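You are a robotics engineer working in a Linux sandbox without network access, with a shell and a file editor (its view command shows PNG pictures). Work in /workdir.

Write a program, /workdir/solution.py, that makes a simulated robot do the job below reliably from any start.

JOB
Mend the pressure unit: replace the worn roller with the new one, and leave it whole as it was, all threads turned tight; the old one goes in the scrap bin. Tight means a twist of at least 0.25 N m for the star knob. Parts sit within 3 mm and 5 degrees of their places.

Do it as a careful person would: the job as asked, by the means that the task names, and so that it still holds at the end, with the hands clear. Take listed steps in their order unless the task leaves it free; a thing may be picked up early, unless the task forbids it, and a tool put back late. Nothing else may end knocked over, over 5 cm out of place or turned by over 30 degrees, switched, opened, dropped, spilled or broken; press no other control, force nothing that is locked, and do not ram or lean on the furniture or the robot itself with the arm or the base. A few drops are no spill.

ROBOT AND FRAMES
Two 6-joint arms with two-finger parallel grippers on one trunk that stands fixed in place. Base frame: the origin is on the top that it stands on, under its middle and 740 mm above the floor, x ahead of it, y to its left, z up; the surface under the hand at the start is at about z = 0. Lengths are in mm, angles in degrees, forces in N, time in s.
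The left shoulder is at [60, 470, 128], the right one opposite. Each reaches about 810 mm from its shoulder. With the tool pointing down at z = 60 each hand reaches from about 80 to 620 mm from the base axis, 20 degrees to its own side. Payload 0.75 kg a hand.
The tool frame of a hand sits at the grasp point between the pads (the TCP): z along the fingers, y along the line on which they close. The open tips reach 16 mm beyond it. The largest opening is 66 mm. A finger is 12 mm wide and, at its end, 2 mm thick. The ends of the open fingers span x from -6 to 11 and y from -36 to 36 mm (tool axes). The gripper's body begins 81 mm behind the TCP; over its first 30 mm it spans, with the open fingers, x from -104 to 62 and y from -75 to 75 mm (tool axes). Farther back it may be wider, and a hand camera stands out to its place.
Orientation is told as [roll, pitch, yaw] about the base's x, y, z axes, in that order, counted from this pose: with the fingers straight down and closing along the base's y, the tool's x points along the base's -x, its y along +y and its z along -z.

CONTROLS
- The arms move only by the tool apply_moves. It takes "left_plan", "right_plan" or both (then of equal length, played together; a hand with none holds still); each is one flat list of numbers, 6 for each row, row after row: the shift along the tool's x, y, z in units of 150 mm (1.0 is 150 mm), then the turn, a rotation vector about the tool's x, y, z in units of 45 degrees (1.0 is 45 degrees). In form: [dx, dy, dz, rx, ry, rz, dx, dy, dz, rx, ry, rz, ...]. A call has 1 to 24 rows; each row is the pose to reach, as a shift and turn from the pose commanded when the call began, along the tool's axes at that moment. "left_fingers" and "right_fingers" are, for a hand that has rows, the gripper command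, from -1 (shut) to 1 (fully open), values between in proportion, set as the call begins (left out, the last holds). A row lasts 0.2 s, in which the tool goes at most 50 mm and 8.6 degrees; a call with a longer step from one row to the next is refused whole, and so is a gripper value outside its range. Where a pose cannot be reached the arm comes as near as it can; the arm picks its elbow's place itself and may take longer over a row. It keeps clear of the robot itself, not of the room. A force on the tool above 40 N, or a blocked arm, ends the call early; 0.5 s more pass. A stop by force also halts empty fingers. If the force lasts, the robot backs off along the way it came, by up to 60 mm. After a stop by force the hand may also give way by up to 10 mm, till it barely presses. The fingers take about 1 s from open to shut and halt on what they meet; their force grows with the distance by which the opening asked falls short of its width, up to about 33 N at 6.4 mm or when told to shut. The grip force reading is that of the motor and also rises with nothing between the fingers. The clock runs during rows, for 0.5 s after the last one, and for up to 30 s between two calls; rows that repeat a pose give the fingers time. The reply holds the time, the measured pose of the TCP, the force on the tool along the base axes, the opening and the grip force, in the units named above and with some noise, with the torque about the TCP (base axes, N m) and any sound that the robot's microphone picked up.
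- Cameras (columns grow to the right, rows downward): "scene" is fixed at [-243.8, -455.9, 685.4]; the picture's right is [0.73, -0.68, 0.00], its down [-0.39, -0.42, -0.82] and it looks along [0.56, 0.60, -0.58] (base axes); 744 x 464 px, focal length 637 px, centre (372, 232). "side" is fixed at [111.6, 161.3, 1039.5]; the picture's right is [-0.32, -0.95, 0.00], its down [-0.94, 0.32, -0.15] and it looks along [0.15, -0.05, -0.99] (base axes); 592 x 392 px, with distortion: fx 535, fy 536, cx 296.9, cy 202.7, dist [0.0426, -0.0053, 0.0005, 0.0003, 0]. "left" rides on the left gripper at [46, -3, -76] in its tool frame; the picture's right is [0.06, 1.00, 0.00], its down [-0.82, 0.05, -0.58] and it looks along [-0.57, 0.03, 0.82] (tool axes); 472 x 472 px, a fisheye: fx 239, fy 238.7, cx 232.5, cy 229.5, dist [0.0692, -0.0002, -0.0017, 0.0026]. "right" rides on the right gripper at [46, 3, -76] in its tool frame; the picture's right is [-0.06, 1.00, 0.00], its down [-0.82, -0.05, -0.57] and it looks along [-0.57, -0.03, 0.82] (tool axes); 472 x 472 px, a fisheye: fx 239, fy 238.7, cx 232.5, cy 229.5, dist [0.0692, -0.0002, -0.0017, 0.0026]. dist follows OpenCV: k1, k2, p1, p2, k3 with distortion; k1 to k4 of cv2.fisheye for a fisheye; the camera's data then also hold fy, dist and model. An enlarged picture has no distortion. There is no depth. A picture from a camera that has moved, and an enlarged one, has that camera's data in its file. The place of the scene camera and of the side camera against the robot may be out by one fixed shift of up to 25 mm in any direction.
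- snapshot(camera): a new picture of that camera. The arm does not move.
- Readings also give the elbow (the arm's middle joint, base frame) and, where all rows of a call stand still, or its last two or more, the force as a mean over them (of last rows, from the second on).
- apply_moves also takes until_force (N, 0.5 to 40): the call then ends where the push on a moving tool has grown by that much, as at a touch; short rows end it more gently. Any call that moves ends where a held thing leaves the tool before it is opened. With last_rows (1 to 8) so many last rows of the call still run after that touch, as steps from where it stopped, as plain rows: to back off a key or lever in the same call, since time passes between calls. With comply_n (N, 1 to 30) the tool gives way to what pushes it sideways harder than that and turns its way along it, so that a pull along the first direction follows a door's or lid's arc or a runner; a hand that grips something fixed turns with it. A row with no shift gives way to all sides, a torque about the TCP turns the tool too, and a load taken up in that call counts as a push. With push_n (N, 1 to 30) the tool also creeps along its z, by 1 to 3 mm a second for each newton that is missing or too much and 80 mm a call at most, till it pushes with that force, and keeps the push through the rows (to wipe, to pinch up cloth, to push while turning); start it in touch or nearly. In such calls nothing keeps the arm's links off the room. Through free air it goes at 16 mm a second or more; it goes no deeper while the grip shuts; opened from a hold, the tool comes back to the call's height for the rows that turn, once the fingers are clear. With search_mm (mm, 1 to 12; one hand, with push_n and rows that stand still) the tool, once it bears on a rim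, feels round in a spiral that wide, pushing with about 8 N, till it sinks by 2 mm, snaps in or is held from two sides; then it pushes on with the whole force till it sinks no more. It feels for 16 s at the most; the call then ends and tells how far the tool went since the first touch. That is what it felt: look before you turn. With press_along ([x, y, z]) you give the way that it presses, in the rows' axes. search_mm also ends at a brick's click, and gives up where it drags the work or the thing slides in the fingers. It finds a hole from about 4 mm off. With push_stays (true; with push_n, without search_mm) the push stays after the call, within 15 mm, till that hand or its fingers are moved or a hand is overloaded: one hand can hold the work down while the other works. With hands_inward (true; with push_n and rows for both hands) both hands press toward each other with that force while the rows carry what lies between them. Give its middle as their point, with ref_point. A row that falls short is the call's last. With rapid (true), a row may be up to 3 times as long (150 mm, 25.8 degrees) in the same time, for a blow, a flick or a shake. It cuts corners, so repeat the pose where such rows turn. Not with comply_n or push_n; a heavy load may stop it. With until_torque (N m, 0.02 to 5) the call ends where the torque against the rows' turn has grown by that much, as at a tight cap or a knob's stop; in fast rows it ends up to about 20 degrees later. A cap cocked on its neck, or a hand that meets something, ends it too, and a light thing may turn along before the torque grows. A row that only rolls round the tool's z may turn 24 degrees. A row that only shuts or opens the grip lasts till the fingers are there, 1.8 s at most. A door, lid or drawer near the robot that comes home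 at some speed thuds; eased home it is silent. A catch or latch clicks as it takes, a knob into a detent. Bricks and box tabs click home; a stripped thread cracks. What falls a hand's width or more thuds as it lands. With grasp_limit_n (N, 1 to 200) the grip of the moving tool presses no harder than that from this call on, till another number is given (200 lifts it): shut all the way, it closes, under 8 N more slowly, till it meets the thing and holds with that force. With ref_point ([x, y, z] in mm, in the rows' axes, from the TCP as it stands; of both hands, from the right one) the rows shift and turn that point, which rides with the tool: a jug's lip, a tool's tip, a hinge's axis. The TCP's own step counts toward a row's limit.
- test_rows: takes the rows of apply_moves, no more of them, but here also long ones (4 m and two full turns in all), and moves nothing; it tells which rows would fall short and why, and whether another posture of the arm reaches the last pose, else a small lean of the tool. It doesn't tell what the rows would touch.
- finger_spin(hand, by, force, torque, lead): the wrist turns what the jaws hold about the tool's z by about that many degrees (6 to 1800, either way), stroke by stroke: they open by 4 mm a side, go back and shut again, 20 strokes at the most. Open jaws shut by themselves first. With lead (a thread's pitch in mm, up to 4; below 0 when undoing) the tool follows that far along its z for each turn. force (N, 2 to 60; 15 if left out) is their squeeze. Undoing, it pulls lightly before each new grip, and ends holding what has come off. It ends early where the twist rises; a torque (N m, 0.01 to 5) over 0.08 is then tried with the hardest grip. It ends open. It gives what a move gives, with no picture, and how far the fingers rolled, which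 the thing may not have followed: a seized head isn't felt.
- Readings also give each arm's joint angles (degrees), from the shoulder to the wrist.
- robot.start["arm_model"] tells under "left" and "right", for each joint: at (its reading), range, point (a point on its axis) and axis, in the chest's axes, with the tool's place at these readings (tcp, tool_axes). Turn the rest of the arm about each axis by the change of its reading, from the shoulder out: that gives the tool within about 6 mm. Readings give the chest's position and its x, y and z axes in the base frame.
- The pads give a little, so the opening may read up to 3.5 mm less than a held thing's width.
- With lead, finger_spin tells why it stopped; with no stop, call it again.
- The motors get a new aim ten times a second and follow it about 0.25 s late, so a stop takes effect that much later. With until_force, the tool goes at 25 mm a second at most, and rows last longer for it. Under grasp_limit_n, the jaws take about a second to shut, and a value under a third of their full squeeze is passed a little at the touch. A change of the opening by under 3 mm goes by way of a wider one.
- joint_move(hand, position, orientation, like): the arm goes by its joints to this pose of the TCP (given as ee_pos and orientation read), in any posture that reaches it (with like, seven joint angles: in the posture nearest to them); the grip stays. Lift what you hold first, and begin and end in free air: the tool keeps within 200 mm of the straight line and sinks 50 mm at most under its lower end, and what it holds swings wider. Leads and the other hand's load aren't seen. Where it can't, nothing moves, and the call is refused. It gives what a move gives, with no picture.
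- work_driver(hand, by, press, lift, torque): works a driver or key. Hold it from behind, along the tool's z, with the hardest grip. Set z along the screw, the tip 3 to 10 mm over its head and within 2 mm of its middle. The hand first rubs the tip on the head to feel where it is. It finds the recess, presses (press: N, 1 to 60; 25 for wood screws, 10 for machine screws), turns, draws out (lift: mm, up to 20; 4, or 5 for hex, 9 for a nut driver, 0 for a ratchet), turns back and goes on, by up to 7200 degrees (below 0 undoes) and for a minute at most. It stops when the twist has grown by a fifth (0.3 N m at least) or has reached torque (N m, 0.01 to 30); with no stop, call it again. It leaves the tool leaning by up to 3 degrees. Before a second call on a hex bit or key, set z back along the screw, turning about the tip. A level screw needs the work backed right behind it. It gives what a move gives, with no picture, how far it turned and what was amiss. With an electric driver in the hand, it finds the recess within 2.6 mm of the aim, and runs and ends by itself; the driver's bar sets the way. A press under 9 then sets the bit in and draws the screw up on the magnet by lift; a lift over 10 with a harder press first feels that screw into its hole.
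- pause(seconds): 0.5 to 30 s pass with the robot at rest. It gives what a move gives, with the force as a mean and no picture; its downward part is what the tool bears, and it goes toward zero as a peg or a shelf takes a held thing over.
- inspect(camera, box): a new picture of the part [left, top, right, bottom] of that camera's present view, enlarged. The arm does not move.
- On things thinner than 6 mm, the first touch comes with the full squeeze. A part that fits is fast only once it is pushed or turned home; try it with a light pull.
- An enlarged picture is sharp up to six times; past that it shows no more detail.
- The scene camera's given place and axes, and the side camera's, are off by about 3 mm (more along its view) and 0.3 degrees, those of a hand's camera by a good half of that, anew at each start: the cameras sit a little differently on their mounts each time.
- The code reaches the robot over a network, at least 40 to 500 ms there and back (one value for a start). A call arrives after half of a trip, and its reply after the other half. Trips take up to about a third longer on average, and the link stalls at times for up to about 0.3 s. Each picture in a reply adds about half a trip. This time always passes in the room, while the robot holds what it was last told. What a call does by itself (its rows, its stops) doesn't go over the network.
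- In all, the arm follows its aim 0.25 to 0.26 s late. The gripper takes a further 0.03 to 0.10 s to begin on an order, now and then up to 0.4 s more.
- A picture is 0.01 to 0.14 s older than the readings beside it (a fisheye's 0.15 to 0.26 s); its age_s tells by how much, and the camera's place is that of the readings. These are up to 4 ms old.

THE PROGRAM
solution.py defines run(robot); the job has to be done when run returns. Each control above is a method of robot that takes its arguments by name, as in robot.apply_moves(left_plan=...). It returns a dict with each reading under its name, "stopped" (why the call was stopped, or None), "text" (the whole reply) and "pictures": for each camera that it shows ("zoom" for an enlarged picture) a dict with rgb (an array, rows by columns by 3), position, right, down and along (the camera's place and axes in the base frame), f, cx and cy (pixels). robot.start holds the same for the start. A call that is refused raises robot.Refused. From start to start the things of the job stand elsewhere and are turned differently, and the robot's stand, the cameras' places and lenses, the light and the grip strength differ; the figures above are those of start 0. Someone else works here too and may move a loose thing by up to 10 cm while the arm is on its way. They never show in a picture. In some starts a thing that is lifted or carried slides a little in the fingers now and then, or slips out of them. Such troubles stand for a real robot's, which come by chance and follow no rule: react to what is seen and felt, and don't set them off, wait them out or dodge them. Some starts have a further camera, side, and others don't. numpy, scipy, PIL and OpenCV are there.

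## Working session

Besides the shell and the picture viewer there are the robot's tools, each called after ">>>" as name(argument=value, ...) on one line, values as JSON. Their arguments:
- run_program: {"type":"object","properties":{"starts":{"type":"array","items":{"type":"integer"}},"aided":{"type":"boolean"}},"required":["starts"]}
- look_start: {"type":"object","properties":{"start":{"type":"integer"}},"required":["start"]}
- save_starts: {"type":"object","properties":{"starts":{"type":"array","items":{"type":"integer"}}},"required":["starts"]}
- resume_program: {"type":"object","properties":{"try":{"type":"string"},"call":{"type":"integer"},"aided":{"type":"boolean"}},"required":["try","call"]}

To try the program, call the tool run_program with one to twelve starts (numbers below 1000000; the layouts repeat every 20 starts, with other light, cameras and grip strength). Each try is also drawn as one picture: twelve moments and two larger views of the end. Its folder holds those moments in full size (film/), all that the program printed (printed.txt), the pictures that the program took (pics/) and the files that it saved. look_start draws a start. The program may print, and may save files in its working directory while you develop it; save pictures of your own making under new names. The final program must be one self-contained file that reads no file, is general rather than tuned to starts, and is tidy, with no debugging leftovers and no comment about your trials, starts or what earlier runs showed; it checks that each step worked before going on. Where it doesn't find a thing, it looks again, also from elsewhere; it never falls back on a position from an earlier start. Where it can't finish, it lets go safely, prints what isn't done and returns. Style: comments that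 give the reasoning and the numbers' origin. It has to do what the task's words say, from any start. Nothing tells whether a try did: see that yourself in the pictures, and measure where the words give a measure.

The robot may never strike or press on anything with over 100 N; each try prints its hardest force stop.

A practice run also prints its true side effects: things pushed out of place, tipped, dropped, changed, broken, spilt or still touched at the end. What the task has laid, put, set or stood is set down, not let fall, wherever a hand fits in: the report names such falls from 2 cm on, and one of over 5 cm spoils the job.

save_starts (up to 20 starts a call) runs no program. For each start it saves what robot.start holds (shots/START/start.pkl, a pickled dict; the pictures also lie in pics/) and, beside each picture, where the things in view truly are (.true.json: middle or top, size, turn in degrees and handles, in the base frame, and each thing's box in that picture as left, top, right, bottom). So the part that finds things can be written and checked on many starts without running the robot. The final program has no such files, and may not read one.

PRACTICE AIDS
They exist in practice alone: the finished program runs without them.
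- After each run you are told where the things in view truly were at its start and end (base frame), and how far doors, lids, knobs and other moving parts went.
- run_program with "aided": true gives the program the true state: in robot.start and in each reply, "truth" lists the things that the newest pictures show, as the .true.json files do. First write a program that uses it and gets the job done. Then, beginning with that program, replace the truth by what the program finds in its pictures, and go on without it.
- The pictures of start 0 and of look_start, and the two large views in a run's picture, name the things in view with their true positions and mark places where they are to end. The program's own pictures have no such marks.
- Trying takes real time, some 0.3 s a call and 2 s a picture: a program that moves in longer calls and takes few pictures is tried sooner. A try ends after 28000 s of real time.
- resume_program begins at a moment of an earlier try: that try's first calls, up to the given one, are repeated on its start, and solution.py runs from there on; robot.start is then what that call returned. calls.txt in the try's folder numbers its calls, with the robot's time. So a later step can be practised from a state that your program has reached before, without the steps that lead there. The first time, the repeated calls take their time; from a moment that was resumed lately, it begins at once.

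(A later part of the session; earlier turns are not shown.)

```bash
cd /workdir; cat src/25_parts.py
```

```text
# ---------------------------------------------------------------- parts

# A true outline has 0.7 to 1 of its length on edges, a wrong one mostly under a half.
GOOD_FIT, SURE_FIT = 0.6, 0.8
ON_TABLE = np.array([15, 15, 3, 1.5, 1.5, 20.0])    # how far a standing part may be from a guess
ON_PIN = np.array([5, 5, 4, 3, 3, 15.0])            # one on its pin
ON_STUD = np.array([4, 4, 2, 1, 1, 10.0])           # the knob between two strokes
IN_HAND = np.array([5, 1, 6, 2, 8, 4.0])            # and a held one, in the tool's axes


def lathe(profile, count=72):
    """Rings of a round body from (radius, height of its six lobes, z), bottom to top."""
    angle = np.linspace(0, 2 * np.pi, count, endpoint=False)[:, None]
    return np.array([(r + lobe * np.cos(6 * angle)) * np.c_[np.cos(angle), np.sin(angle), 0 * angle] + UP * z
                     for r, lobe, z in profile])


def block(half):
    """Rings of a box, with a point every 3 mm or so."""
    corners = np.array([[1, -1, 0], [1, 1, 0], [-1, 1, 0], [-1, -1, 0], [1, -1, 0]]) * half
    ring = np.concatenate([np.linspace(a, b, round(norm(b - a) / 3), endpoint=False)
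                           for a, b in zip(corners, corners[1:])])
    return np.array([ring * scale + UP * z * half[2] for scale, z in ((0, -1), (1, -1), (1, 0), (1, 1), (0, 1))])


def clearance(rings, T, points):
    """How far points are outside a box or a round body at pose T, at least."""
    local = np.abs(carry(inv(T), points))
    return np.maximum((local - np.abs(rings).max((0, 1))).max(-1),
                      norm(local[..., :2], axis=-1) - norm(rings[..., :2], axis=-1).max())


class Part:
    """A loose thing, and where it was seen last. Its frame lies in its middle, z along its bore.

    twins are the turns that leave it looking the same, rests the poses in which it can lie on the
    table (the proper one first), grip the tool's place on it, and width what the fingers then hold.
    """

    def __init__(self, name, rings, colour, twins, rests, grip=(0, 0, 0), width=0.0):
        self.name, self.rings, self.colour, self.width = name, rings, colour, width
        self.twins, self.rests, self.grip = np.array(twins), rests, turned(z=180) @ pose(grip, DOWN)
        self.opening = min(np.max(width) + 12, OPEN_GAP)    # to take it: the arm's scatter, and no more room
        self.tipped_colour, self.pose = colour, None
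        after = np.roll(rings, -1, 1)
        self.faces = np.stack([rings[:-1], after[:-1], after[1:], rings[1:]], 2)
        self.normals = np.cross(after[1:] - rings[:-1], rings[1:] - after[:-1])
        self.radius = norm(rings[..., :2], axis=-1).max()

    def twin_near(self, T, other):
        """Of the poses that look like T, the one turned most like other."""
        twins = T @ self.twins
        return twins[(twins[:, :3, :3] * other[:3, :3]).sum((1, 2)).argmax()]

    def facing(self, view, T):
        eye = carry(inv(T), view.camera[:3, 3])
        return ((eye - self.faces.mean(2)) * self.normals).sum(-1) > 0

    def cover(self, view, T):
        """The pixels that the part covers at pose T."""
        mask = np.zeros(view.grey.shape, np.uint8)
        for face in (16 * view.pixels(carry(T, self.faces[self.facing(view, T)]))).round().astype(np.int32):
            cv2.fillConvexPoly(mask, face, 1, shift=4)
        return mask

    def outline(self, view, T):
        """Points of the part on its outline, their outward normals in the picture, and the share in view.

        An edge is on the outline if just one of its two faces is turned to the camera
        and no other piece of the part lies behind it.
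        """
        front, rings = self.facing(view, T).astype(int), self.rings
        points, ways = [], []
        for a, b, sign in ((rings[1:-1], np.roll(rings, -1, 1)[1:-1], front[1:] - front[:-1]),
                           (rings[:-1], rings[1:], np.roll(front, 1, 1) - front)):
            points.append((a + b)[sign != 0] / 2)
            ways.append((unit_vector(b - a) * sign[..., None])[sign != 0])
        points, ways = np.concatenate(points), np.concatenate(ways)
        at, normals = view.across(carry(T, points), ways @ T[:3, :3].T)
        outer = view.sample(self.cover(view, T), (at + 2.5 * normals)[None])[0] < 0.5
        keep = outer & (view.sample(view.clear, at[None])[0] > 0.99)
        return points[keep], normals[keep], keep.sum() / max(outer.sum(), 1)

    def fit(self, view, guess, spread, frame=None, reach=10):
        """Move the outline onto the part's edges, which lie within reach px in the picture.

        spread tells how far the guess may be off, along and about the axes of frame.
        Gives the pose and the share of the outline in view that lies within a pixel of such an edge.
        """
        frame = pose(guess[:3, 3]) if frame is None else frame
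        likeness, colour = (self.tipped_colour if guess[2, 2] < 0.85 else self.colour)(view), np.sqrt(view.rgb)

        def posed(z):
            return frame @ nudged(pose(), z * spread) @ inv(frame) @ guess

        z, share = np.zeros(6), 0.0
        for reach in (reach, reach, reach / 2, 3, 2):
            points, normals, in_view = self.outline(view, posed(z))
            if in_view < 0.25:
                return guess, 0.0
            # The steepest change of colour places an edge; it counts if the part's own colour
            # lies 2 px (9 samples) inside it and not outside.
            line = search_lines(view.pixels(carry(posed(z), points)), normals, reach + 3)
            steep = norm(slope_along(view.sample(colour, line)), axis=-1) * view.sample(view.clear, line)
            like = ndimage.uniform_filter1d(view.sample(likeness, line), 5, axis=1)
            score = steep[:, 12:-12] * (like[:, 3:-21] - like[:, 21:-3])
            used = score.max(1) > 0.08
            found = line[np.arange(len(line)), score.argmax(1) + 12][used]

            def misses(z):
                off = ((view.pixels(carry(posed(z), points[used])) - found) * normals[used]).sum(1)
                return np.r_[off / (1 + (3 * off / reach) ** 2) ** 0.4, 2 * z]     # strays count little

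            fit = least_squares(misses, z, method="lm", xtol=1e-3)
            z, share = fit.x, np.sum(np.abs(fit.fun[:-6]) < 0.63) / len(points)
        return posed(z), share

    def shows_underside(self, view, T):
        """Whether the knob's brass hub, a fifth of its outline's area, shows where its black top should be."""
        return self.tipped_colour is not self.colour and brass(view)[self.cover(view, T) > 0].mean() > 0.1

    def search(self, view, others, ground, centre, half):
        """The best (score, pose) of the part, however it lies on a level square in this view, or (0, None).

        others marks the pixels of other parts, ground those of bare surfaces. Patches of its colour and
        size are compared with its outline in each pose of rest. The drawings on the leaflet fail this:
        cast onto the table, they have another size and shape.
        """
        rests = [raised(rest, centre[2]) for rest in self.rests]
        # On the unit's base it may lean on a bolt or hang over the edge, the more the longer it is.
        spread = np.r_[15, 15, 8, np.abs(self.rings).max((0, 1))[1::-1] / 3, 20] if centre[2] else ON_TABLE
        cell, level = 2.0, rests[0][2, 3]
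        grid = grid_at(centre, half, level, cell)
        likeness, seen = view.flat(self.tipped_colour(view) * (others == 0), grid)
        bare = view.flat(ground, grid)[0]
        area = cv2.contourArea(self.rings[len(self.rings) // 2, :, :2].astype(np.float32)) / cell ** 2
        seen &= norm(grid - view.camera[:3, 3], axis=-1) < 2 * (view.camera[2, 3] - level)      # rays over 30 degrees
        mask = ndimage.binary_opening((likeness > 0.5) & seen)      # without the thin fringes of other things
        found = [(0.0, None)]
        for blob in [blob for blob in hulls(mask, 5) if 0.5 * area < blob.sum() < 4 * area][:8]:
            middle, around = grid[blob].mean(0), ndimage.distance_transform_edt(~blob) * cell
            if likeness[blob].mean() < 0.3 or bare[(around > 6) & (around < 16)].mean() < 0.25:
                continue
            near = np.ix_((around < 40).any(1), (around < 40).any(0))
            for rest in rests:
                guesses = []
                for yaw in range(0, 360, 15):
                    guess = upright(middle, 0, yaw) @ rest
                    if any(np.allclose(self.twin_near(guess, T)[:3, :3], T[:3, :3], atol=0.01) for _, T in guesses):
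                        continue
                    for _ in range(2):
                        cover = (view.flat(self.cover(view, guess), grid[near])[0] > 0.5) & seen[near]
                        guess = pose(middle - grid[near][cover].mean(0)) @ guess if cover.any() else guess
                    guesses.append(((cover & blob[near]).sum() / (cover | blob[near]).sum(), guess))
                for overlap, guess in sorted(guesses, key=lambda pair: -pair[0])[:3]:
                    T, share = self.fit(view, guess, spread) if overlap > 0.6 else (guess, 0)
                    # A wrong height counts against it, and so does a short outline, which fits much.
                    share -= 0.06 * abs(T[2, 3] - rest[2, 3]) / spread[2] + 0.4 * max(0.8 - self.outline(view, T)[2], 0)
                    if share > GOOD_FIT and rest is not rests[0]:   # from afar the poses look alike, so doubt these
                        found.append((share - norm(middle - view.camera[:3, 3]) / 1200, T))
                    elif share > GOOD_FIT and not self.shows_underside(view, T):
                        found.append((share, T))
        return max(found, key=lambda pair: pair[0])


def make_parts():
    """Knob, plate, worn roller, new roller and bin; the shapes are fitted to close pictures."""
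    def spins(step):
        return [turned(z=angle) for angle in range(0, 360, step)]

    def either_end(twins):
        return twins + [twin @ turned(x=180) for twin in twins]

    # The knob is held on the wrist's axis, its tips 4.5 mm above the hub's end. Tipped over, it lies
    # on its hub and two lobes (50 degrees), on its rim or on its top.
    star = [(0, 0, -12.5), (9, 0, -12.5), (9, 0, -2.7), (18, 2, -2.7), (18.9, 2.05, -1.7),
            (18.9, 2.05, 4), (18.9, 2.05, 10), (17, 2, 12), (0, 0, 12.5)]
    rests = [raised(turned(x=tip), z) for tip, z in ((0, 12.5), (50, 15), (90, 18.2), (180, 12.5))]
    knob = Part("star knob", lathe(star), black, spins(60), rests, (0, 0, 8), KNOB_WIDTHS)
    knob.tipped_colour = black_and_brass
    # On the plate the tips (16 mm past the TCP) stay 1.5 mm above its underside, so that it can be laid down.
    plate = Part("bridge plate", block(PLATE_HALF), blue, either_end(spins(180)),
                 [raised(pose(), 5), raised(turned(x=90), 15)], (PADS[0], 0, 12.5), 2 * PLATE_HALF[1])
    tyre = lathe([(0, 0, -22.5), (26.5, 0, -21.5), *((ROLLER_R, 0, z) for z in range(-20, 21, 5)),
                  (26.5, 0, 21.5), (0, 0, 22.5)])
    rests = [raised(pose(), ROLLER_H / 2), raised(turned(x=90), ROLLER_R)]
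    worn, new = (Part(name, tyre, colour, either_end(spins(5)), rests, (PADS[0], 0, 6), 2 * ROLLER_R)
                 for name, colour in (("worn roller", brown), ("new roller", red)))
    return knob, plate, worn, new, Part("scrap bin", block(BIN_HALF), yellow, spins(180), [raised(pose(), 25)])


class Table:
    """How high things may stand on the table: where a camera sees bare table, its ray is free."""

    CELL = 5.0
    LEVELS = (200, 150, 110, 90, 70, 50, 30, 15, 0)

    def __init__(self):
        self.grid = grid_at((300, 0), (450, 600), 0, self.CELL)
        self.seen = np.full(self.grid.shape[:2], 300.0)     # what is unseen may be as tall as the leaflet

    def cells(self, points):
        index = np.rint((points[..., :2] - self.grid[0, 0, :2]) / self.CELL).astype(int)
        return tuple(np.clip(index[..., k], 0, self.seen.shape[k] - 1) for k in (0, 1))

    def distance(self, point):
        return norm(self.grid[..., :2] - point[:2], axis=-1)

    @staticmethod
    def bare(view):
        """Wide stretches of the table's colour; the leaflet's drawings hold small ones."""
        like = (norm(view.off_table, axis=-1) < 0.09) & (view.light > 0.5) & (view.light < 1.6)
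        like = cv2.morphologyEx(cv2.medianBlur(like.astype(np.uint8), 5), cv2.MORPH_OPEN, np.ones((7, 7), np.uint8))
        return sum(blobs(like, 9000), np.zeros(like.shape))

    def add(self, view):
        bare, eye = self.bare(view), view.camera[:3, 3]
        for level in self.LEVELS:
            free, seen = view.flat(bare, self.grid + UP * level)
            steep = self.distance(eye) < 1.7 * (eye[2] - level)     # flatter rays than 30 degrees are vague
            self.seen[(free > 0.99) & seen & steep & (self.seen > level)] = level

    def footprint(self, points):
        mask = np.zeros(self.seen.shape, np.uint8)
        hull = cv2.convexHull(np.stack(self.cells(points.reshape(-1, 3))[::-1], -1).astype(np.int32))
        return cv2.fillConvexPoly(mask, hull, 1) > 0

    def other_heights(self, solids):
        """The heights seen, less the known solids (point sets) and the 15 mm that they hide around them."""
        return self.seen * ~ndimage.binary_dilation(sum(map(self.footprint, solids)), iterations=3)

    def heights(self, solids):
        """The heights seen, with the known solids put in."""
        heights = self.seen.copy()
        for points in solids:
            near = ndimage.binary_dilation(self.footprint(points), iterations=2)
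            heights[near] = np.minimum(heights[near], points[..., 2].max())
        for points in solids:
            heights = np.maximum(heights, self.footprint(points) * points[..., 2].max())
        return heights
```

```bash
cd /workdir; cat src/30_arm.py
```

```text
# ---------------------------------------------------------------- arms

JOINTS = [0, 1, 3, 4, 5, 6]     # of the seven angles told, the third is a dummy
REACH = 570.0   # shoulder to wrist, of 606: with a straighter elbow its friction alone reads as 40 N
# How far each joint's command has to lead its goal, running down and up: friction and sag over stiffness.
# These are means over many postures; they are adjusted while moving, by LEAD_RANGE at most.
LEADS = np.array([[-0.22, -2.1, -0.9, -0.25, -0.3, -0.3], [0.22, -0.2, 0.05, 0.25, 0.3, 0.3]])
LEAD_RANGE = np.array([0.4, 1.5, 0.8, 0.6, 0.6, 0.6])


class Arm:
    """One arm, moved in true coordinates.

    Three poses are kept apart: aim is what was commanded, read what the motors tell, and tool where
    the hand truly is. The soft joints stop short of their aim, so each command leads its goal.
    """

    def __init__(self, robot, side):
        self.robot, self.side = robot, side
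        model = robot.start["arm_model"][side]
        chest = np.array(robot.start["chest position"], float)
        self.zero = np.array(model["at"])[JOINTS]
        self.limits = np.array(model["range"])[JOINTS]
        self.pivots = np.array(model["point"])[JOINTS] + chest
        self.axes = unit_vector(np.array(model["axis"])[JOINTS])
        self.rest = pose(model["tcp"] + chest, Rotation.from_matrix(np.array(model["tool_axes"]).T).as_matrix())
        self.shoulder = self.pivots[1]
        self.wrist = np.r_[carry(inv(self.rest), self.pivots[4]), 1]
        self.error = np.zeros(9)            # true less read: six joint angles and a shift
        self.leads = {None: LEADS}          # apart for each load
        self.q = self.zero
        self.take(robot.start)
        self.aim = self.read
        self.mount = self.table_colour = None
        self.part = self.held = None        # what it holds, and that part's pose in the tool's frame
        self.drag = {1: -8.0, -1: 5.0}      # the vertical force read in free air, going up and going down
        self.knocks = 0

    def chain(self, q):
        """The tool's pose at joint angles q, and its Jacobian (mm and degrees for a degree)."""
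        T, pivots, axes = pose(), [], []
        for pivot, axis, angle in zip(self.pivots, self.axes, q - self.zero):
            pivots.append(carry(T, pivot))
            axes.append(T[:3, :3] @ axis)
            R = turn(axis * angle)
            T = T @ pose(pivot - R @ pivot, R)
        T = T @ self.rest
        return T, np.c_[np.radians(np.cross(axes, T[:3, 3] - pivots)), axes].T

    def solve(self, T, q):
        """The joint angles near q at which the model gives pose T, by damped Newton steps."""
        for _ in range(40):
            now, jacobian = self.chain(q)
            miss = step_to(now, T)
            if norm(miss) < 0.005:
                break
            change = np.linalg.solve(jacobian.T @ jacobian + 1e-3 * np.eye(6), jacobian.T @ miss)
            q = q + change * min(1, 20 / np.abs(change).max())
        return q

    def true_pose(self, error, q):
        return pose(error[6:]) @ self.chain(q + error[:6])[0]

    @property
    def tool(self):
        return self.true_pose(self.error, self.q)

    def angles_for(self, T, near):
        """What the joints read when the tool truly is at T."""
        return self.solve(pose(-self.error[6:]) @ T, near + self.error[:6]) - self.error[:6]

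    def take(self, reply):
        """Note a reply's readings. The pose is told more finely than the angles, so they are solved from it."""
        def get(name):
            return reply[f"{self.side}_{name}"]

        axes = Rotation.from_euler("xyz", get("orientation"), degrees=True).as_matrix() @ DOWN
        self.read, self.angles = pose(get("ee_pos"), axes), np.array(get("joint angles"), float)
        self.q = self.solve(self.read, self.angles[JOINTS])
        self.gap, self.force, self.twist = get("finger_gap"), get("contact_force"), get("wrist_torque")[2]

    def reset_aim(self):
        """Rows count from the commanded pose, which is never told: an absolute move makes it known."""
        aim = self.chain(self.q + self.lead(self.q).mean(0))[0]
        orientation = Rotation.from_matrix(aim[:3, :3] @ DOWN).as_euler("xyz", degrees=True)
        with contextlib.suppress(self.robot.Refused):       # then the leads take up the difference
            self.take(self.robot.joint_move(hand=self.side, position=aim[:3, 3].tolist(),
                                            orientation=orientation.tolist(), like=self.angles.tolist()))
            self.aim = aim

    def send(self, aims, gap=None):
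        """Command a series of poses; raises Retry if the robot stops them or the load is lost."""
        options = {} if gap is None else {self.side + "_fingers": 2 * gap / OPEN_GAP - 1}
        short = []
        for a, b in zip([self.aim, *aims], aims):       # a row may go 50 mm and turn 8.6 degrees, or roll 24
            step = step_to(a, b)
            rolls = norm(np.cross(step[3:], a[:3, 2])) < 0.05 and norm(step[:3]) < 0.15
            count = int(max(norm(step[:3]) / 48, norm(step[3:]) / (23 if rolls else 8.3))) + 1
            short += [nudged(a, step * (i + 1) / count) for i in range(count)]
        for first in range(0, len(short), 24):
            batch = short[first:first + 24]
            rows = [np.r_[row[:3, 3] / 150, turn_of(row) / 45] for row in inv(self.aim) @ batch]
            reply = self.robot.apply_moves(**{self.side + "_plan": np.ravel(rows).tolist()}, **options)
            self.take(reply)
            self.aim = self.read if reply["stopped"] else batch[-1]     # a stop commands the measured pose
            if self.part and not self.holds(self.part):
                raise Retry(f"the {self.part.name} has slipped out")
            if reply["stopped"]:
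                self.knocks += "left the tool" not in reply["stopped"]      # it must not keep running into things
                raise (Retry if self.knocks < 4 else Stuck)(f"a move was stopped ({reply['stopped']})")

    def holds(self, part):
        """Whether the opening is the part's width, less the 3.5 mm by which the pads may give."""
        return np.min(part.width) - 5 < self.gap < np.max(part.width) + 2

    def lead(self, q):
        """The leads at joint angles q: the shoulder's grow by a degree for 170 or 500 mm of reach."""
        lead = self.leads.setdefault(self.part, self.leads[None]).copy()
        lead[:, 1] -= (norm(self.chain(q)[0][:2, 3] - self.shoulder[:2]) - 420) / np.array([170, 500])
        return lead

    def play(self, path, ways, hold=2, gain=0.0):
        """Run through joint angles; ways tells for each row which way each joint runs (-1, 0, 1).

        The last row is held for hold more, and gain times what it then falls short is learnt.
        """
        aims = [self.chain(q + (self.lead(q) * [1 - way, 1 + way]).mean(0))[0] for q, way in zip(path, ways)]
        self.send(aims + aims[-1:] * hold)
        way = ways[-1]      # sag shifts both leads, so the other way's gets half of the lesson
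        lesson = gain * np.clip(path[-1] - self.q, -0.8, 0.8) * np.abs(way) * [3 - way, 3 + way] / 4
        self.leads[self.part] = np.clip(self.leads[self.part] + lesson, LEADS - LEAD_RANGE, LEADS + LEAD_RANGE)

    def stretch(self, poses):
        """Distance from the shoulder to the wrist at these tool poses."""
        return norm((poses @ self.wrist)[..., :3] - self.shoulder, axis=-1)

    def bearing(self, point):
        return np.degrees(np.arctan2(*(point[:2] - self.shoulder[:2])[::-1]))

    def posture(self, T):
        """The joint angles for a pose, elbow up, or None if it is near a joint's end."""
        bearing = self.bearing(T[:3, 3])
        q = self.angles_for(T, np.array([-bearing, 25, 80, 0, 70, wrap(yaw_of(T) + 180 - bearing)]))
        q[5] = wrap(q[5])
        inside = (q > self.limits[:, 0] + 5).all() and (q < self.limits[:, 1] - 5).all()
        return q if inside and q[4] > 15 and self.stretch(T) < REACH + 15 else None

    def move(self, goal, pace=30.0, gain=0.4):
        """Go straight to a pose, pace mm a row."""
        start, end = self.tool, self.posture(goal)
        if end is None:
            end = self.angles_for(goal, self.q)
        # The last joint can't pass its end, so its turn is kept apart from the shortest way round.
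        roll = np.eye(6)[5] * (end - self.q)
        step = step_to(start, self.true_pose(self.error, end - roll))
        count = int(np.ceil(max(norm(step[:3]) / pace, (norm(step[3:] - start[:3, 2] * roll[5])) / 7.0, 1)))
        path, ways, q, way, last = [], [], self.q, np.zeros(6), self.q
        for share in [*np.arange(1, count) / count, 1 - 0.3 / count, 1][count == 1:]:     # the last row is gentle
            q = self.angles_for(nudged(start, step * share), q)
            path.append(q + roll * share)
            moved = np.abs(path[-1] - last) > 0.08
            way, last = np.where(moved, np.sign(path[-1] - last), way), np.where(moved, path[-1], last)
            ways.append(way)
        self.play(path, ways, gain=gain)
        if abs(step[2]) > 8 + 3 * norm(step[:2]):
            self.drag[np.sign(step[2])] = self.force[2]

    def push(self, goal, step, force):
        """Go up or down to a pose in short steps. True if something resists by more than force N.

        Each step starts from where the tool is, so that it stays on its line however far it trails.
        Against a stop the arm is a spring of about 4 N/mm: a step of 2 mm adds 8 N.
        """
        way = np.sign(goal[2, 3] - self.tool[2, 3])
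        for _ in range(8 + int(3 * abs(goal[2, 3] - self.tool[2, 3]) / step)):
            left = way * (goal[2, 3] - self.tool[2, 3])
            if left < step / 2:
                return False
            self.move(raised(goal, way * (step - left)), gain=np.array([0.2, 0.8, 0.3, 0.2, 0.2, 0.2]))
            if way * (self.drag[way] - self.force[2]) > force:
                break
        return True

    def rub(self):
        """Rub to and fro, pressing lightly. True if the load sinks: its bore has found the pin."""
        start = self.tool
        for k, radius in enumerate(np.linspace(0.7, 1.6, 8)):       # a growing star, as wide as the arm scatters
            self.move(pose(turn([0, 0, 144 * k]) @ [radius, 0, -1.5]) @ start, gain=0)
            if self.tool[2, 3] < start[2, 3] - 1.5:
                return True
        return False

    def roll(self, angle, rise=0.0):
        """Turn the last joint alone, which keeps the tool on its axis; the shoulder adds the rise."""
        change = np.array([0, rise / self.chain(self.q)[1][2, 1], 0, 0, 0, angle])
        shares = np.linspace(0, 1, int(np.ceil(abs(angle) / 20)) + 1)
        self.play([self.q + change * share for share in shares], [np.sign(change)] * len(shares))

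    def relax(self):
        """Stop pressing on whatever the hand touches."""
        self.play([self.q], [np.zeros(6)], 0)

    def settle(self, goal, point=pose(), within=(0.7, 0.7, 1.5, 0.7, 0.7, 0.7), tries=12):
        """Bring a frame that rides on the tool (point) to a pose, as near as within tells for each axis.

        A joint that is set moving sticks again somewhere near its goal, so each correction
        uses only the joints that mend more than they scatter.
        """
        within = np.array(within)
        scatter = np.array([0.08, 0.12, 0.18, 0.18, 0.2, 0.15])     # degrees, a part of each joint's friction band
        for _ in range(tries):
            now = self.tool @ point
            miss = step_to(now, goal) / within
            if max(norm(miss[:2]), *np.abs(miss[2:])) < 1:
                return True
            if np.abs(miss * within).max() > 5:
                self.move(goal @ inv(point), pace=8)
                continue
            jacobian = np.array([step_to(now, self.true_pose(self.error, self.q + 0.01 * np.eye(6)[j]) @ point)
                                 for j in range(6)]).T * 100 / within[:, None]
            best = None
            for used in itertools.product((0, 1), repeat=6):
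                if any(used):
                    change = np.linalg.lstsq(jacobian * used, miss, rcond=None)[0] * used
                    cost = norm(jacobian @ change - miss) ** 2 + 0.3 * norm(jacobian * used * scatter) ** 2
                    if best is None or cost < best[0]:
                        best = cost, change
            self.play([self.q + best[1]], [np.sign(best[1])], hold=1, gain=0.3)
        return False

    def fingers(self, gap):
        self.send([self.aim] * 2, gap)

    def picture(self):
        return self.robot.snapshot(camera=self.side)["pictures"][self.side]

    def look(self):
        return View(self.picture(), self.tool, self.mount, self.gap, self.table_colour)


class Survey:
    """Kalman filter over the unit's place (x, y, yaw) and both arms' reading errors.

    It is fed with the unit's marks as the hand cameras see them: four bolt heads and two pin ends.
    """

    def __init__(self, arms):
        self.arms = arms
        self.place = np.zeros(3)
        self.cov = np.zeros((21, 21))
        for arm in arms:        # by the description, a hand is some millimetres and 2 to 6 degrees off
            part = self.part(arm)
            self.cov[part, part] = self.spread(arm, 5.0, 3.0) + np.diag([0.1] * 6 + [1.5] * 3) ** 2
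        self.seen_from = {}

    def part(self, arm):
        """Where this arm's errors are in the filter's state."""
        first = 3 + 9 * self.arms.index(arm)
        return slice(first, first + 9)

    @staticmethod
    def spread(arm, mm, degrees):
        """Covariance of joint errors that put the tool off by about so much."""
        jacobian = arm.chain(arm.q)[1] / np.repeat([mm, degrees], 3)[:, None]
        cov = np.zeros((9, 9))
        cov[:6, :6] = inv(jacobian.T @ jacobian + np.eye(6) / (2 * degrees) ** 2)
        return cov

    @property
    def unit(self):
        return upright(self.place[:2], 0, self.place[2])

    def find_unit(self, arm, view, guesses):
        """Try rough poses of the unit, whose place is taken as unknown. True if one shows four marks."""
        for guess in guesses:
            before = self.place
            self.place = np.r_[guess[:2, 3], yaw_of(guess)]
            self.cov[:3], self.cov[:, :3] = 0, 0
            self.cov[:3, :3] = np.diag([100.0, 100.0, 30.0]) ** 2
            if self.update(arm, view, pins=True, reach=14, least=4):
                return True
            self.place = before
        return False

    def lock(self, arm, view):
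        """Update from a view of the assembled unit by a hand that may lean 9 degrees from its reading."""
        for tilt in sorted(itertools.product(range(-9, 10, 3), repeat=2), key=norm):
            view.tool = arm.tool @ turned(*tilt)
            if self.update(arm, view, pins=True, reach=14, least=4):
                return True
        return False

    def update(self, arm, view, pins, reach, least, loose=False):
        """Use the marks found within reach mm of where they should be. False unless least of them agree."""
        marks = [(bolt, BOLT_D, False) for bolt in BOLTS]
        if pins:
            marks += [(np.array([x, 0, PIN_TOP]), PIN_FLAT_D, True) for x in (-PIN_X, PIN_X)]
        found = [(mark, find_spot(view, carry(self.unit, mark), size, bright, reach)) for mark, size, bright in marks]
        found = [pair for pair in found if pair[1] is not None]
        part = self.part(arm)
        cov = self.cov.copy()
        if loose:       # the unit only stands on the table, and a hand may have shifted it
            cov[:3, :3] += np.diag([3.0, 3.0, 2.0]) ** 2
        travel = norm(arm.q - self.seen_from.get(arm.side, arm.q))      # the errors change with the posture
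        cov[part, part] += self.spread(arm, 0.3, 0.05) * min(1 + travel / 5, 10)
        before = np.r_[self.place, self.arms[0].error, self.arms[1].error]
        root = np.linalg.cholesky(cov + 1e-9 * np.eye(21))
        while len(found) >= least:
            points, pixels = (np.array(column) for column in zip(*found))

            def misses(z):
                state = before + root @ z
                view.tool = arm.true_pose(state[part], arm.q)
                expected = view.pixels(carry(upright(state[:2], 0, state[2]), points))
                return np.r_[(expected - pixels).ravel() / 0.3, z]      # a spot's middle is good to 0.3 px

            fit = least_squares(misses, np.zeros(21), method="lm")
            off = norm(fit.fun[:-21].reshape(-1, 2), axis=1)
            if off.max() < 4 and norm(fit.x) < 8:       # in standard deviations; else the worst mark is false
                state = before + root @ fit.x
                self.cov = root @ inv(fit.jac.T @ fit.jac) @ root.T
                self.place = state[:3]
                for each in self.arms:
                    each.error = state[self.part(each)]
                self.seen_from[arm.side], view.tool = arm.q, arm.tool
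                return True
            found.pop(int(off.argmax()))
        view.tool = arm.tool
        return False
```

```bash
cd /workdir; sed -n 1,400p src/40_job.py
```

```text
# ---------------------------------------------------------------- finding, taking and laying down

FLATTEST = -np.cos(np.radians(57))      # the tool's z, upward part: leaning more, the body meets the table


def hand_points(gap):
    """Points on the hand at this opening: the fingers' backs from the tips up, slides, camera, body, wrist."""
    backs = [((-2 - 0.17 * up, 9 + 0.2 * up), (gap / 2 + 3 + 0.38 * up,), 16 - up) for up in range(0, 57, 8)]
    rest = [((-17, 22), (gap / 2 + 12, gap / 2 + 42), -50), ((35, 70), (0, 20), -65),
            ((-104, -60, -20, 20, 62), (0, 40, 75), -81), ((-104, -20, 62), (0, 75), -120),
            ((-50, 50), (0, 50), -170)]
    return np.array([[x, side * y, z] for xs, ys, z in backs + rest for side in (-1, 1) for x in xs for y in ys])


class Bench:
    """Both arms, the table and the loose things on it."""

    def __init__(self, robot):
        self.robot = robot
        self.arms = [Arm(robot, side) for side in ("left", "right")]
        self.survey, self.table = Survey(self.arms), Table()
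        self.parts = self.knob, self.plate, self.worn, self.new, self.bin = make_parts()
        self.base = Part("base", block(np.r_[BASE_HALF, BASE_TOP]), None, [], [])
        self.busy = set(self.arms)      # the arms that are not withdrawn
        self.failed_grips = []

    def nearest_arm(self, point):
        return min(self.arms, key=lambda arm: norm(point[:2] - arm.shoulder[:2]))

    def solids(self, without=None):
        """(rings, pose) of the base, the row of pins, the steel roller and the parts that are not in a hand."""
        unit, held = self.survey.unit, [arm.part for arm in self.arms]
        return [(self.base.rings, unit), (block(np.array([PIN_X + 6, 9, STUD_TOP])), unit),
                (self.new.rings, unit @ pose([-PIN_X, 0, ROLLER_SEAT + ROLLER_H / 2])),
                *((each.rings, each.pose) for each in self.parts
                  if each.pose is not None and each not in (without, *held))]

    def heights(self):
        return self.table.heights([carry(T, rings) for rings, T in self.solids()])

    def room(self):
        """How far the table is bare round each of its cells."""
        return ndimage.distance_transform_edt(self.heights() == 0) * Table.CELL

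    def choose(self, arm, poses, costs, gap, target):
        """Of many tool poses the cheapest (cost, pose) in reach, with the hand clear of all but the target.

        To the given costs are added those of little room, a stretched arm and a turn of the wrist.
        """
        points = poses[:, None, :3, 3] + hand_points(gap) @ poses[:, :3, :3].transpose(0, 2, 1)
        room = np.min([clearance(rings, T, points).min(1) for rings, T in self.solids(without=target)], 0)
        # Of other things there are only upper bounds, too high beside tall ones: a few points may seem to be under.
        others = self.table.other_heights([carry(T, rings) for rings, T in self.solids()])
        under = ramp(ndimage.maximum_filter(others, 3)[self.table.cells(points)] + 1 - points[..., 2], 0, 15).sum(1)
        stretch = np.maximum(arm.stretch(poses), arm.stretch(raised(poses, 70)))    # it has to lift there too
        costs = (costs + 50 * under + 60 * ramp(room, 8, 3) + np.maximum(stretch - REACH + 40, 0)
                 - 10 * poses[:, :3, 0] @ arm.tool[:3, 0])
        for i in [i for i in np.argsort(costs) if stretch[i] < REACH and under[i] < 10 and room[i] > 3][:60]:
            if arm.posture(poses[i]) is not None:
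                return costs[i], poses[i]
        return np.inf, None

    def withdraw(self, arm):
        """Take a hand up and to its own side, where the other one doesn't come."""
        if arm.tool[2, 3] < 150:
            arm.move(self.within_reach(arm, raised(arm.tool, 160 - arm.tool[2, 3])))
        arm.move(pose([260, 0.75 * arm.shoulder[1], 230], DOWN))
        self.busy.discard(arm)

    @staticmethod
    def within_reach(arm, T):
        """The pose, drawn toward the shoulder as far as need be."""
        while arm.stretch(T) > REACH:
            T = pose(5 * unit_vector((arm.shoulder - T[:3, 3]) * [1, 1, 0])) @ T
        return T

    def travel(self, arm, goal):
        """Up, across and down to a pose, with the load or the tips 15 mm above all that is on the way."""
        for other in self.busy - {arm}:
            self.withdraw(other)
        self.busy.add(arm)
        load = carry(arm.held, arm.part.rings) if arm.part else hand_points(arm.gap)[:4]
        way = np.linspace(arm.tool[:3, 3], goal[:3, 3], 40)
        tallest = ndimage.maximum_filter(self.heights(), 29)[self.table.cells(way)].max()      # within 70 mm
        # Nothing loose is taller than the unit, and the bin may have been moved onto the way.
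        floor = np.clip(tallest, 2 * BIN_HALF[2], KNOB_SEAT + KNOB_H) + 15
        lifts = [floor - carry(T, load)[..., 2].min() for T in (arm.tool, goal)]
        for T, lift in zip((arm.tool, goal), lifts):
            if lift > 3 and norm(step_to(arm.tool, goal)[[0, 1, 3, 4, 5]]) > 25:
                arm.move(self.within_reach(arm, raised(T, lift)))
        arm.move(goal)

    def look(self, arm):
        view = arm.look()
        if view.camera[2, 3] > 200:     # from nearer, small patches of the table's colour look wide
            self.table.add(view)
        return view

    def hover(self, arm, point, spin, distance=210):
        """Aim the tool at a point of the table, leaning toward the shoulder as far as the reach asks.

        From 210 mm a pixel covers about a millimetre, and the whole unit shows between the fingers.
        """
        for lean in range(0, 45, 5):
            T = (upright(point, 0, arm.bearing(point)) @ turned(y=-lean) @ turned(z=spin)
                 @ pose([20, 0, distance], DOWN))
            if arm.stretch(T) < REACH - 15:
                break
        self.travel(arm, self.within_reach(arm, T))

    def search(self, part, view):
        """The pose of a part that lies on the table in this view, or has fallen onto the unit's base; or None."""
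        others = sum(each.cover(view, each.pose) for each in self.parts
                     if each not in (part, self.bin) and each.pose is not None)
        ground = np.maximum(Table.bare(view), self.base.cover(view, self.survey.unit))

        def outside(T):
            return clearance(self.base.rings, self.survey.unit, T[:3, 3] * [1, 1, 0])

        score, T = part.search(view, others, ground, view.camera[:3, 3] * [1, 1, 0], 330)
        if score and outside(T) < 0:
            score, T = 0, None
        if score < SURE_FIT and part is not self.bin:
            rival, upper = part.search(view, others, ground, self.survey.unit[:3, 3] + UP * BASE_TOP, 150)
            if rival > score + 0.1 and outside(upper) < part.radius / 2:
                return upper
        return T

    def spot(self, part, view, in_doubt=False, least=SURE_FIT):
        """Bring the pose of a loose part up to date from a view. False if the view doesn't show it.

        If a search finds nothing better, it is taken to be where it was when least of its outline fits there.
        """
        T, share = (None, 0) if part.pose is None else part.fit(view, part.pose, ON_TABLE)
        if share < GOOD_FIT or in_doubt or T[2, 2] > 0.9 and part.shows_underside(view, T):
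            found = self.search(part, view)
            T = T if found is None and share > least else found
        if T is not None:
            part.pose = T if part.pose is None else part.twin_near(T, part.pose)
        return T is not None

    def find(self, part):
        """Look where the part was last, then over the rest of the table, then from other sides."""
        def seen(place, spin, distance, in_doubt):
            arm = self.nearest_arm(place)
            self.hover(arm, place, spin, distance)
            return self.spot(part, self.check_held(arm) if arm.part else self.look(arm), in_doubt)

        def in_range(T):        # where a hand can hover
            return np.clip(T[:2, 3], [180, -420], [450, 420])

        places, last = [np.array([x, y]) for y in (-100, 100, -300, 300) for x in (380, 200)], part.pose
        if last is not None:
            places = [in_range(last)] + sorted(places, key=lambda place: norm(place - last[:2, 3]))
        for spin, place in itertools.product((0, 110, -110), places):
            if seen(place, spin, 210, False):       # what seems far off or tipped over gets a second look
                tipped = part.pose[2, 2] < 0.9
                if not tipped and norm(part.pose[:2, 3] - place) < 150:
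                    return
                if seen(in_range(part.pose), spin, 150 if tipped else 210, True):
                    return
            part.pose = last
        raise Stuck(f"the {part.name} is nowhere to be seen")

    def plan_grip(self, arm, part, most_tilt, shifts=(0,)):
        """The best (cost, tool pose) on a part as it lies: if need be, tilted about the closing line or shifted.

        An upright hand on its middle is best, with both pads at the same height.
        """
        ways = np.array(list(itertools.product(range(-most_tilt, most_tilt + 1, 15), shifts)))
        changes = np.array([pose(PADS + [shift, 0, 0]) @ turned(y=tilt) @ pose(-PADS) for tilt, shift in ways])
        spin = turned(z=30 * (part is self.knob and part.pose[2, 2] < 0.9))     # tipped, it has two lobes level
        poses = ((part.pose @ part.twins @ spin @ part.grip)[:, None] @ changes).reshape(-1, 4, 4)
        costs = (np.tile((ways ** 2).sum(1), len(part.twins)) + lean_of(poses) ** 2) / 40 + 300 * np.abs(poses[:, 2, 1])
        if part is self.plate:      # its ends are alike, but if it can it goes back the way round that it was
            costs += 40 * (poses[:, :3, 0] @ part.pose[:3, 0] < 0)
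        for T in self.failed_grips:
            costs += 100 * (norm(poses[:, :3, 3] - T[:3, 3], axis=1) < 10) * (np.abs(poses[:, :3, 1] @ T[:3, 1]) > 0.9)
        usable = poses[:, 2, 2] < FLATTEST
        return self.choose(arm, poses[usable], costs[usable], part.opening, part)

    def follow(self, arm, part, T):
        """Look at a part that the hand is nearing, and shift the planned tool pose T along with it."""
        before = part.pose
        if not self.spot(part, self.look(arm), least=0.35):     # it may be half hidden, or in the hand's shadow
            raise Retry(f"the {part.name} is gone", part)
        moved = norm(step_to(before, part.pose) * [1, 1, 1, 2, 2, 2])       # a degree swings the hand's body 2 mm
        if moved > 20:      # the grip has to be planned anew; seen at the picture's edge, it needs a better look
            raise Retry(f"the {part.name} has moved", part if moved > 50 else None)
        return part.pose @ inv(before) @ T

    def drag(self, part):
        """Draw a part that no finger gets beside 45 mm toward the open, pressing on its top with the shut tips."""
        arm, middle = self.nearest_arm(part.pose[:3, 3]), part.pose[:3, 3]
        top = carry(part.pose, part.rings)[..., 2].max()
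        poses = np.array([upright(middle, top, yaw) @ pose([PADS[0], 0, 22], DOWN) for yaw in range(0, 360, 15)])
        T = self.choose(arm, poses, 0, 0, part)[1]
        if T is None:
            raise Stuck(f"the {part.name} lies where no hand can get at it")
        ways = 45 * poses[:, :3, 0]
        way = ways[self.room()[self.table.cells(middle + ways)].argmax()]
        self.travel(arm, raised(T, 45))
        T = self.follow(arm, part, T)
        arm.fingers(0)
        arm.move(T, pace=8)
        arm.push(raised(T, -16), 2, 6)
        arm.move(pose(way) @ raised(arm.tool, -2), pace=4, gain=0)
        self.let_go(arm)
        self.find(part)

    def take(self, arm, part, grip):
        """Close the fingers on a part, looking from 60 mm away and again with them around it."""
        self.travel(arm, raised(grip @ pose([0, 0, -30]), 30))
        grip = self.follow(arm, part, grip)
        self.failed_grips.append(grip)      # until it has worked
        arm.move(grip @ pose([0, 0, -40]))
        arm.fingers(part.opening)
        free = arm.force[2]
        arm.move(grip @ pose([0, 0, -3]), pace=5)
        grip = self.follow(arm, part, grip)
        if arm.force[2] - free < 9:
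            arm.settle(grip, within=(1, 1, 1, 1.5, 1.5, 2))
        else:       # a finger has met something beside the part; it may be deep enough all the same
            arm.relax()
        self.close(arm, part)
        self.failed_grips.pop()

    def close(self, arm, part):
        """Shut the fingers, and check by their opening that they hold the part."""
        arm.fingers(0)
        if not arm.holds(part):
            raise Retry(f"the fingers have missed the {part.name}", part)
        arm.part, arm.held = part, inv(arm.tool) @ part.pose
        arm.held[1, 3] = 0      # closing centres it

    def let_go(self, arm, back=45):
        """Take the strain off, open the fingers and draw them back; 45 mm clears a roller."""
        if arm.part:
            arm.part.pose = arm.tool @ arm.held
        arm.part = None
        arm.relax()
        if back:
            arm.fingers(min(arm.gap + 16, OPEN_GAP))    # there may be no room for more
            arm.move(arm.tool @ pose([0, 0, -back]), pace=12)
        arm.fingers(OPEN_GAP)

    def unload(self, arm):
        """Free a hand where it is; a load is first lowered until it rests on something."""
        if arm.part and arm.holds(arm.part):
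            arm.push(raised(arm.tool, -arm.tool[2, 3]), 3, 8)
        self.let_go(arm)

    def check_held(self, arm):
        """Measure how the part sits in the fingers, where it may have slid or swung. Gives the view."""
        part, view = arm.part, self.look(arm)
        pads = arm.tool @ pose(PADS)
        fits = []
        for slide, swing in itertools.product((0, 7, 14), (0, -20, 20)):
            guess = raised(pads @ turned(y=swing) @ pose(-PADS) @ arm.held, -slide)
            fits.append(part.fit(view, guess, IN_HAND, pads))
            if fits[-1][1] > SURE_FIT:
                break
        T, share = max(fits, key=lambda fit: fit[1])
        if share > GOOD_FIT:
            arm.held = inv(arm.tool) @ T
        part.pose = arm.tool @ arm.held
        view.clear *= 1 - part.cover(view, part.pose)
        return view

    def look_past_load(self, arm, above):
        """A view of what is under a tool pose, from 40 mm aside, so that the load doesn't hide it."""
        self.travel(arm, self.within_reach(arm, above @ pose([-40, 0, 0])))
        return self.check_held(arm)

    def set_down(self, arm, place):
        """Lower the held part to the pose place and on by feel, until the surface bears it; then let go."""
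        self.travel(arm, raised(place, 20) @ inv(arm.held))
        self.check_held(arm)
        arm.move(raised(place, 6) @ inv(arm.held), pace=8)
        arm.push(raised(place, -10) @ inv(arm.held), 2, 6)
        self.let_go(arm)

    def park(self, arm, taker):
        """Stand the held part on a free piece of the table that the taker reaches well."""
        part = arm.part
        for rest in part.rests:     # gripped very askew, it can only be turned part of the way at a time
            lay = min(rest @ part.twins @ inv(arm.held), key=lambda T: T[2, 2])
            if lay[2, 2] < FLATTEST:
                break
        turns = np.array([turned(z=yaw) @ lay for yaw in range(0, 360, 20)])
        ample = 35 if rest is part.rests[0] else 110    # mm for the fingers, or for a tilted hand's body
        for _ in range(5):
            room, away = self.room(), self.table.distance(taker.shoulder)
            # Best are ample room, a short way, and the middle of the taker's reach.
            costs = (3 * np.maximum(part.radius + ample - room, 0) + 0.15 * self.table.distance(arm.tool[:3, 3])
                     + np.maximum(np.abs(away - 370) - 80, 0))
            # An upright hand reaches 535 mm, a tilted one 670; at x under 130 the trunk is in the arms' way.
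            good = (room > part.radius + 12) & (away < (535 if taker is arm else 670)) & (self.table.grid[..., 0] > 130)
            spots, costs = self.table.grid[::3, ::3][good[::3, ::3]], costs[::3, ::3][good[::3, ::3]]
            poses = np.repeat(turns[None], len(spots), 0)
            poses[..., :3, 3] += spots[:, None]
            T = self.choose(arm, poses.reshape(-1, 4, 4), costs.repeat(len(turns)), part.opening, part)[1]
            if T is None:
                break
            # Things may have been moved since the spot was seen.
            place, view = T @ arm.held, self.look_past_load(arm, raised(T, 110))
            bare, seen = view.flat(Table.bare(view), self.table.grid)
            taken = seen & (bare < 0.5) & (self.table.distance(place[:3, 3]) < part.radius + 15)
            if taken.sum() < 12:        # cells: more than a stain, less than the knob
                return self.set_down(arm, place)
            self.table.seen[taken] = ROLLER_H
        raise Stuck(f"there is no room to lay the {part.name} down")

    def fetch(self, arm, part, most_tilt=0):
        """Get a part from the table into this hand. Far off, cramped or tipped over, it is stood anew first."""
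        if arm.part:
            return
        for other in [each for each in self.arms if each.part]:
            self.park(other, arm)
        shifts = range(-50, 51, 25) if part is self.plate else (0,)
        detour = 100        # what a handover counts against a grip of this hand's own, more each time
        for _ in range(7):
            grip = self.plan_grip(arm, part, most_tilt)[1] if lean_of(part.pose) < 20 else None
            hand = arm
            if grip is None:
                plans = {each: self.plan_grip(each, part, 180, shifts) for each in self.arms}
                hand = min(plans, key=lambda each: plans[each][0] + detour * (each is not arm))
                detour *= 1 if hand is arm else 3
                if plans[hand][1] is None:
                    self.drag(part)
                    continue
            self.take(hand, part, plans[hand][1] if grip is None else grip)
            hand.move(raised(hand.tool, 30), pace=10)
            self.check_held(hand)
            if grip is not None:
                return
            self.park(hand, arm)
        raise Stuck(f"the {part.name} can't be taken the right way up")


# ---------------------------------------------------------------- the job

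class Job(Bench):
    """The work on the unit.

    Forces are felt as the change from the motors' reading in free air, which wanders by about 3 N:
    4 to 6 N is a touch, 9 N a part that doesn't give, and 12 N or more a jam.
    """

    def __init__(self, robot):
        super().__init__(robot)
        self.fitter = None          # the arm that works on the unit
        self.lost = []              # what has to be found anew before the work goes on
        self.running = [0.1]        # twists read while the knob ran free, beginning with a usual one
        roller = pose([PIN_X, 0, ROLLER_SEAT + ROLLER_H / 2])
        self.seats = {self.knob: pose([0, 0, KNOB_SEAT + KNOB_H / 2]), self.worn: roller, self.new: roller,
                      self.plate: pose([0, 0, PLATE_SEAT + PLATE_HALF[2]])}
        # How far a part has to rise from its seat to leave its pin or the stud.
        self.depths = {self.knob: STUD_TOP - KNOB_SEAT, self.plate: STUD_TOP - PLATE_SEAT,
                       self.worn: PIN_TOP - ROLLER_SEAT, self.new: PIN_TOP - ROLLER_SEAT}

    def seat(self, part):
        return self.survey.unit @ self.seats[part]

    def off_seat(self, part):
        """How far the part is beside and above its seat, and how far it is turned from it."""
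        step = step_to(self.seat(part), part.twin_near(part.pose, self.seat(part)))
        return norm(step[:2]), step[2], norm(step[3:] if part is self.plate else step[3:5])

    def on_unit(self, part):
        """Whether the part is over its seat; one that has fallen beside its pin is a radius or more away."""
        beside, above, _ = self.off_seat(part)
        return beside < 12 and above > -8

    def first_view(self, arm):
        """Learn how the camera sits on its hand and how it shows the table's colour."""
        arm.reset_aim()
        for _ in range(4):
            arm.fingers(OPEN_GAP)
            picture = arm.picture()
            arm.mount = fit_mount(picture, arm.read, arm.gap)
            if arm.mount is not None:
                view = View(picture, arm.tool, arm.mount, arm.gap)
                arm.table_colour = table_colour(view)
                return view
            arm.move(pose([-30, 0.08 * arm.shoulder[1], 0]) @ arm.tool)     # for another backdrop to the fingers
        raise Stuck(f"the {arm.side} hand's camera does not show its fingers")

    def find_unit(self, places, guesses=()):
        """Look for the unit at these places, then elsewhere and from other sides. The finder will work on it."""
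        for spin, place in itertools.product((0, 110), places + [np.array([300, y]) for y in (100, -100, 300, -300)]):
            arm = self.fitter or self.nearest_arm(place)
            self.hover(arm, place, spin - arm.bearing(place))
            view = self.check_held(arm) if arm.part else arm.look()
            if self.survey.find_unit(arm, view, [*guesses] or guess_units(view)):
                self.fitter = arm
                return
        raise Stuck("the unit is nowhere to be seen")

    def calibrate(self, arm):
```

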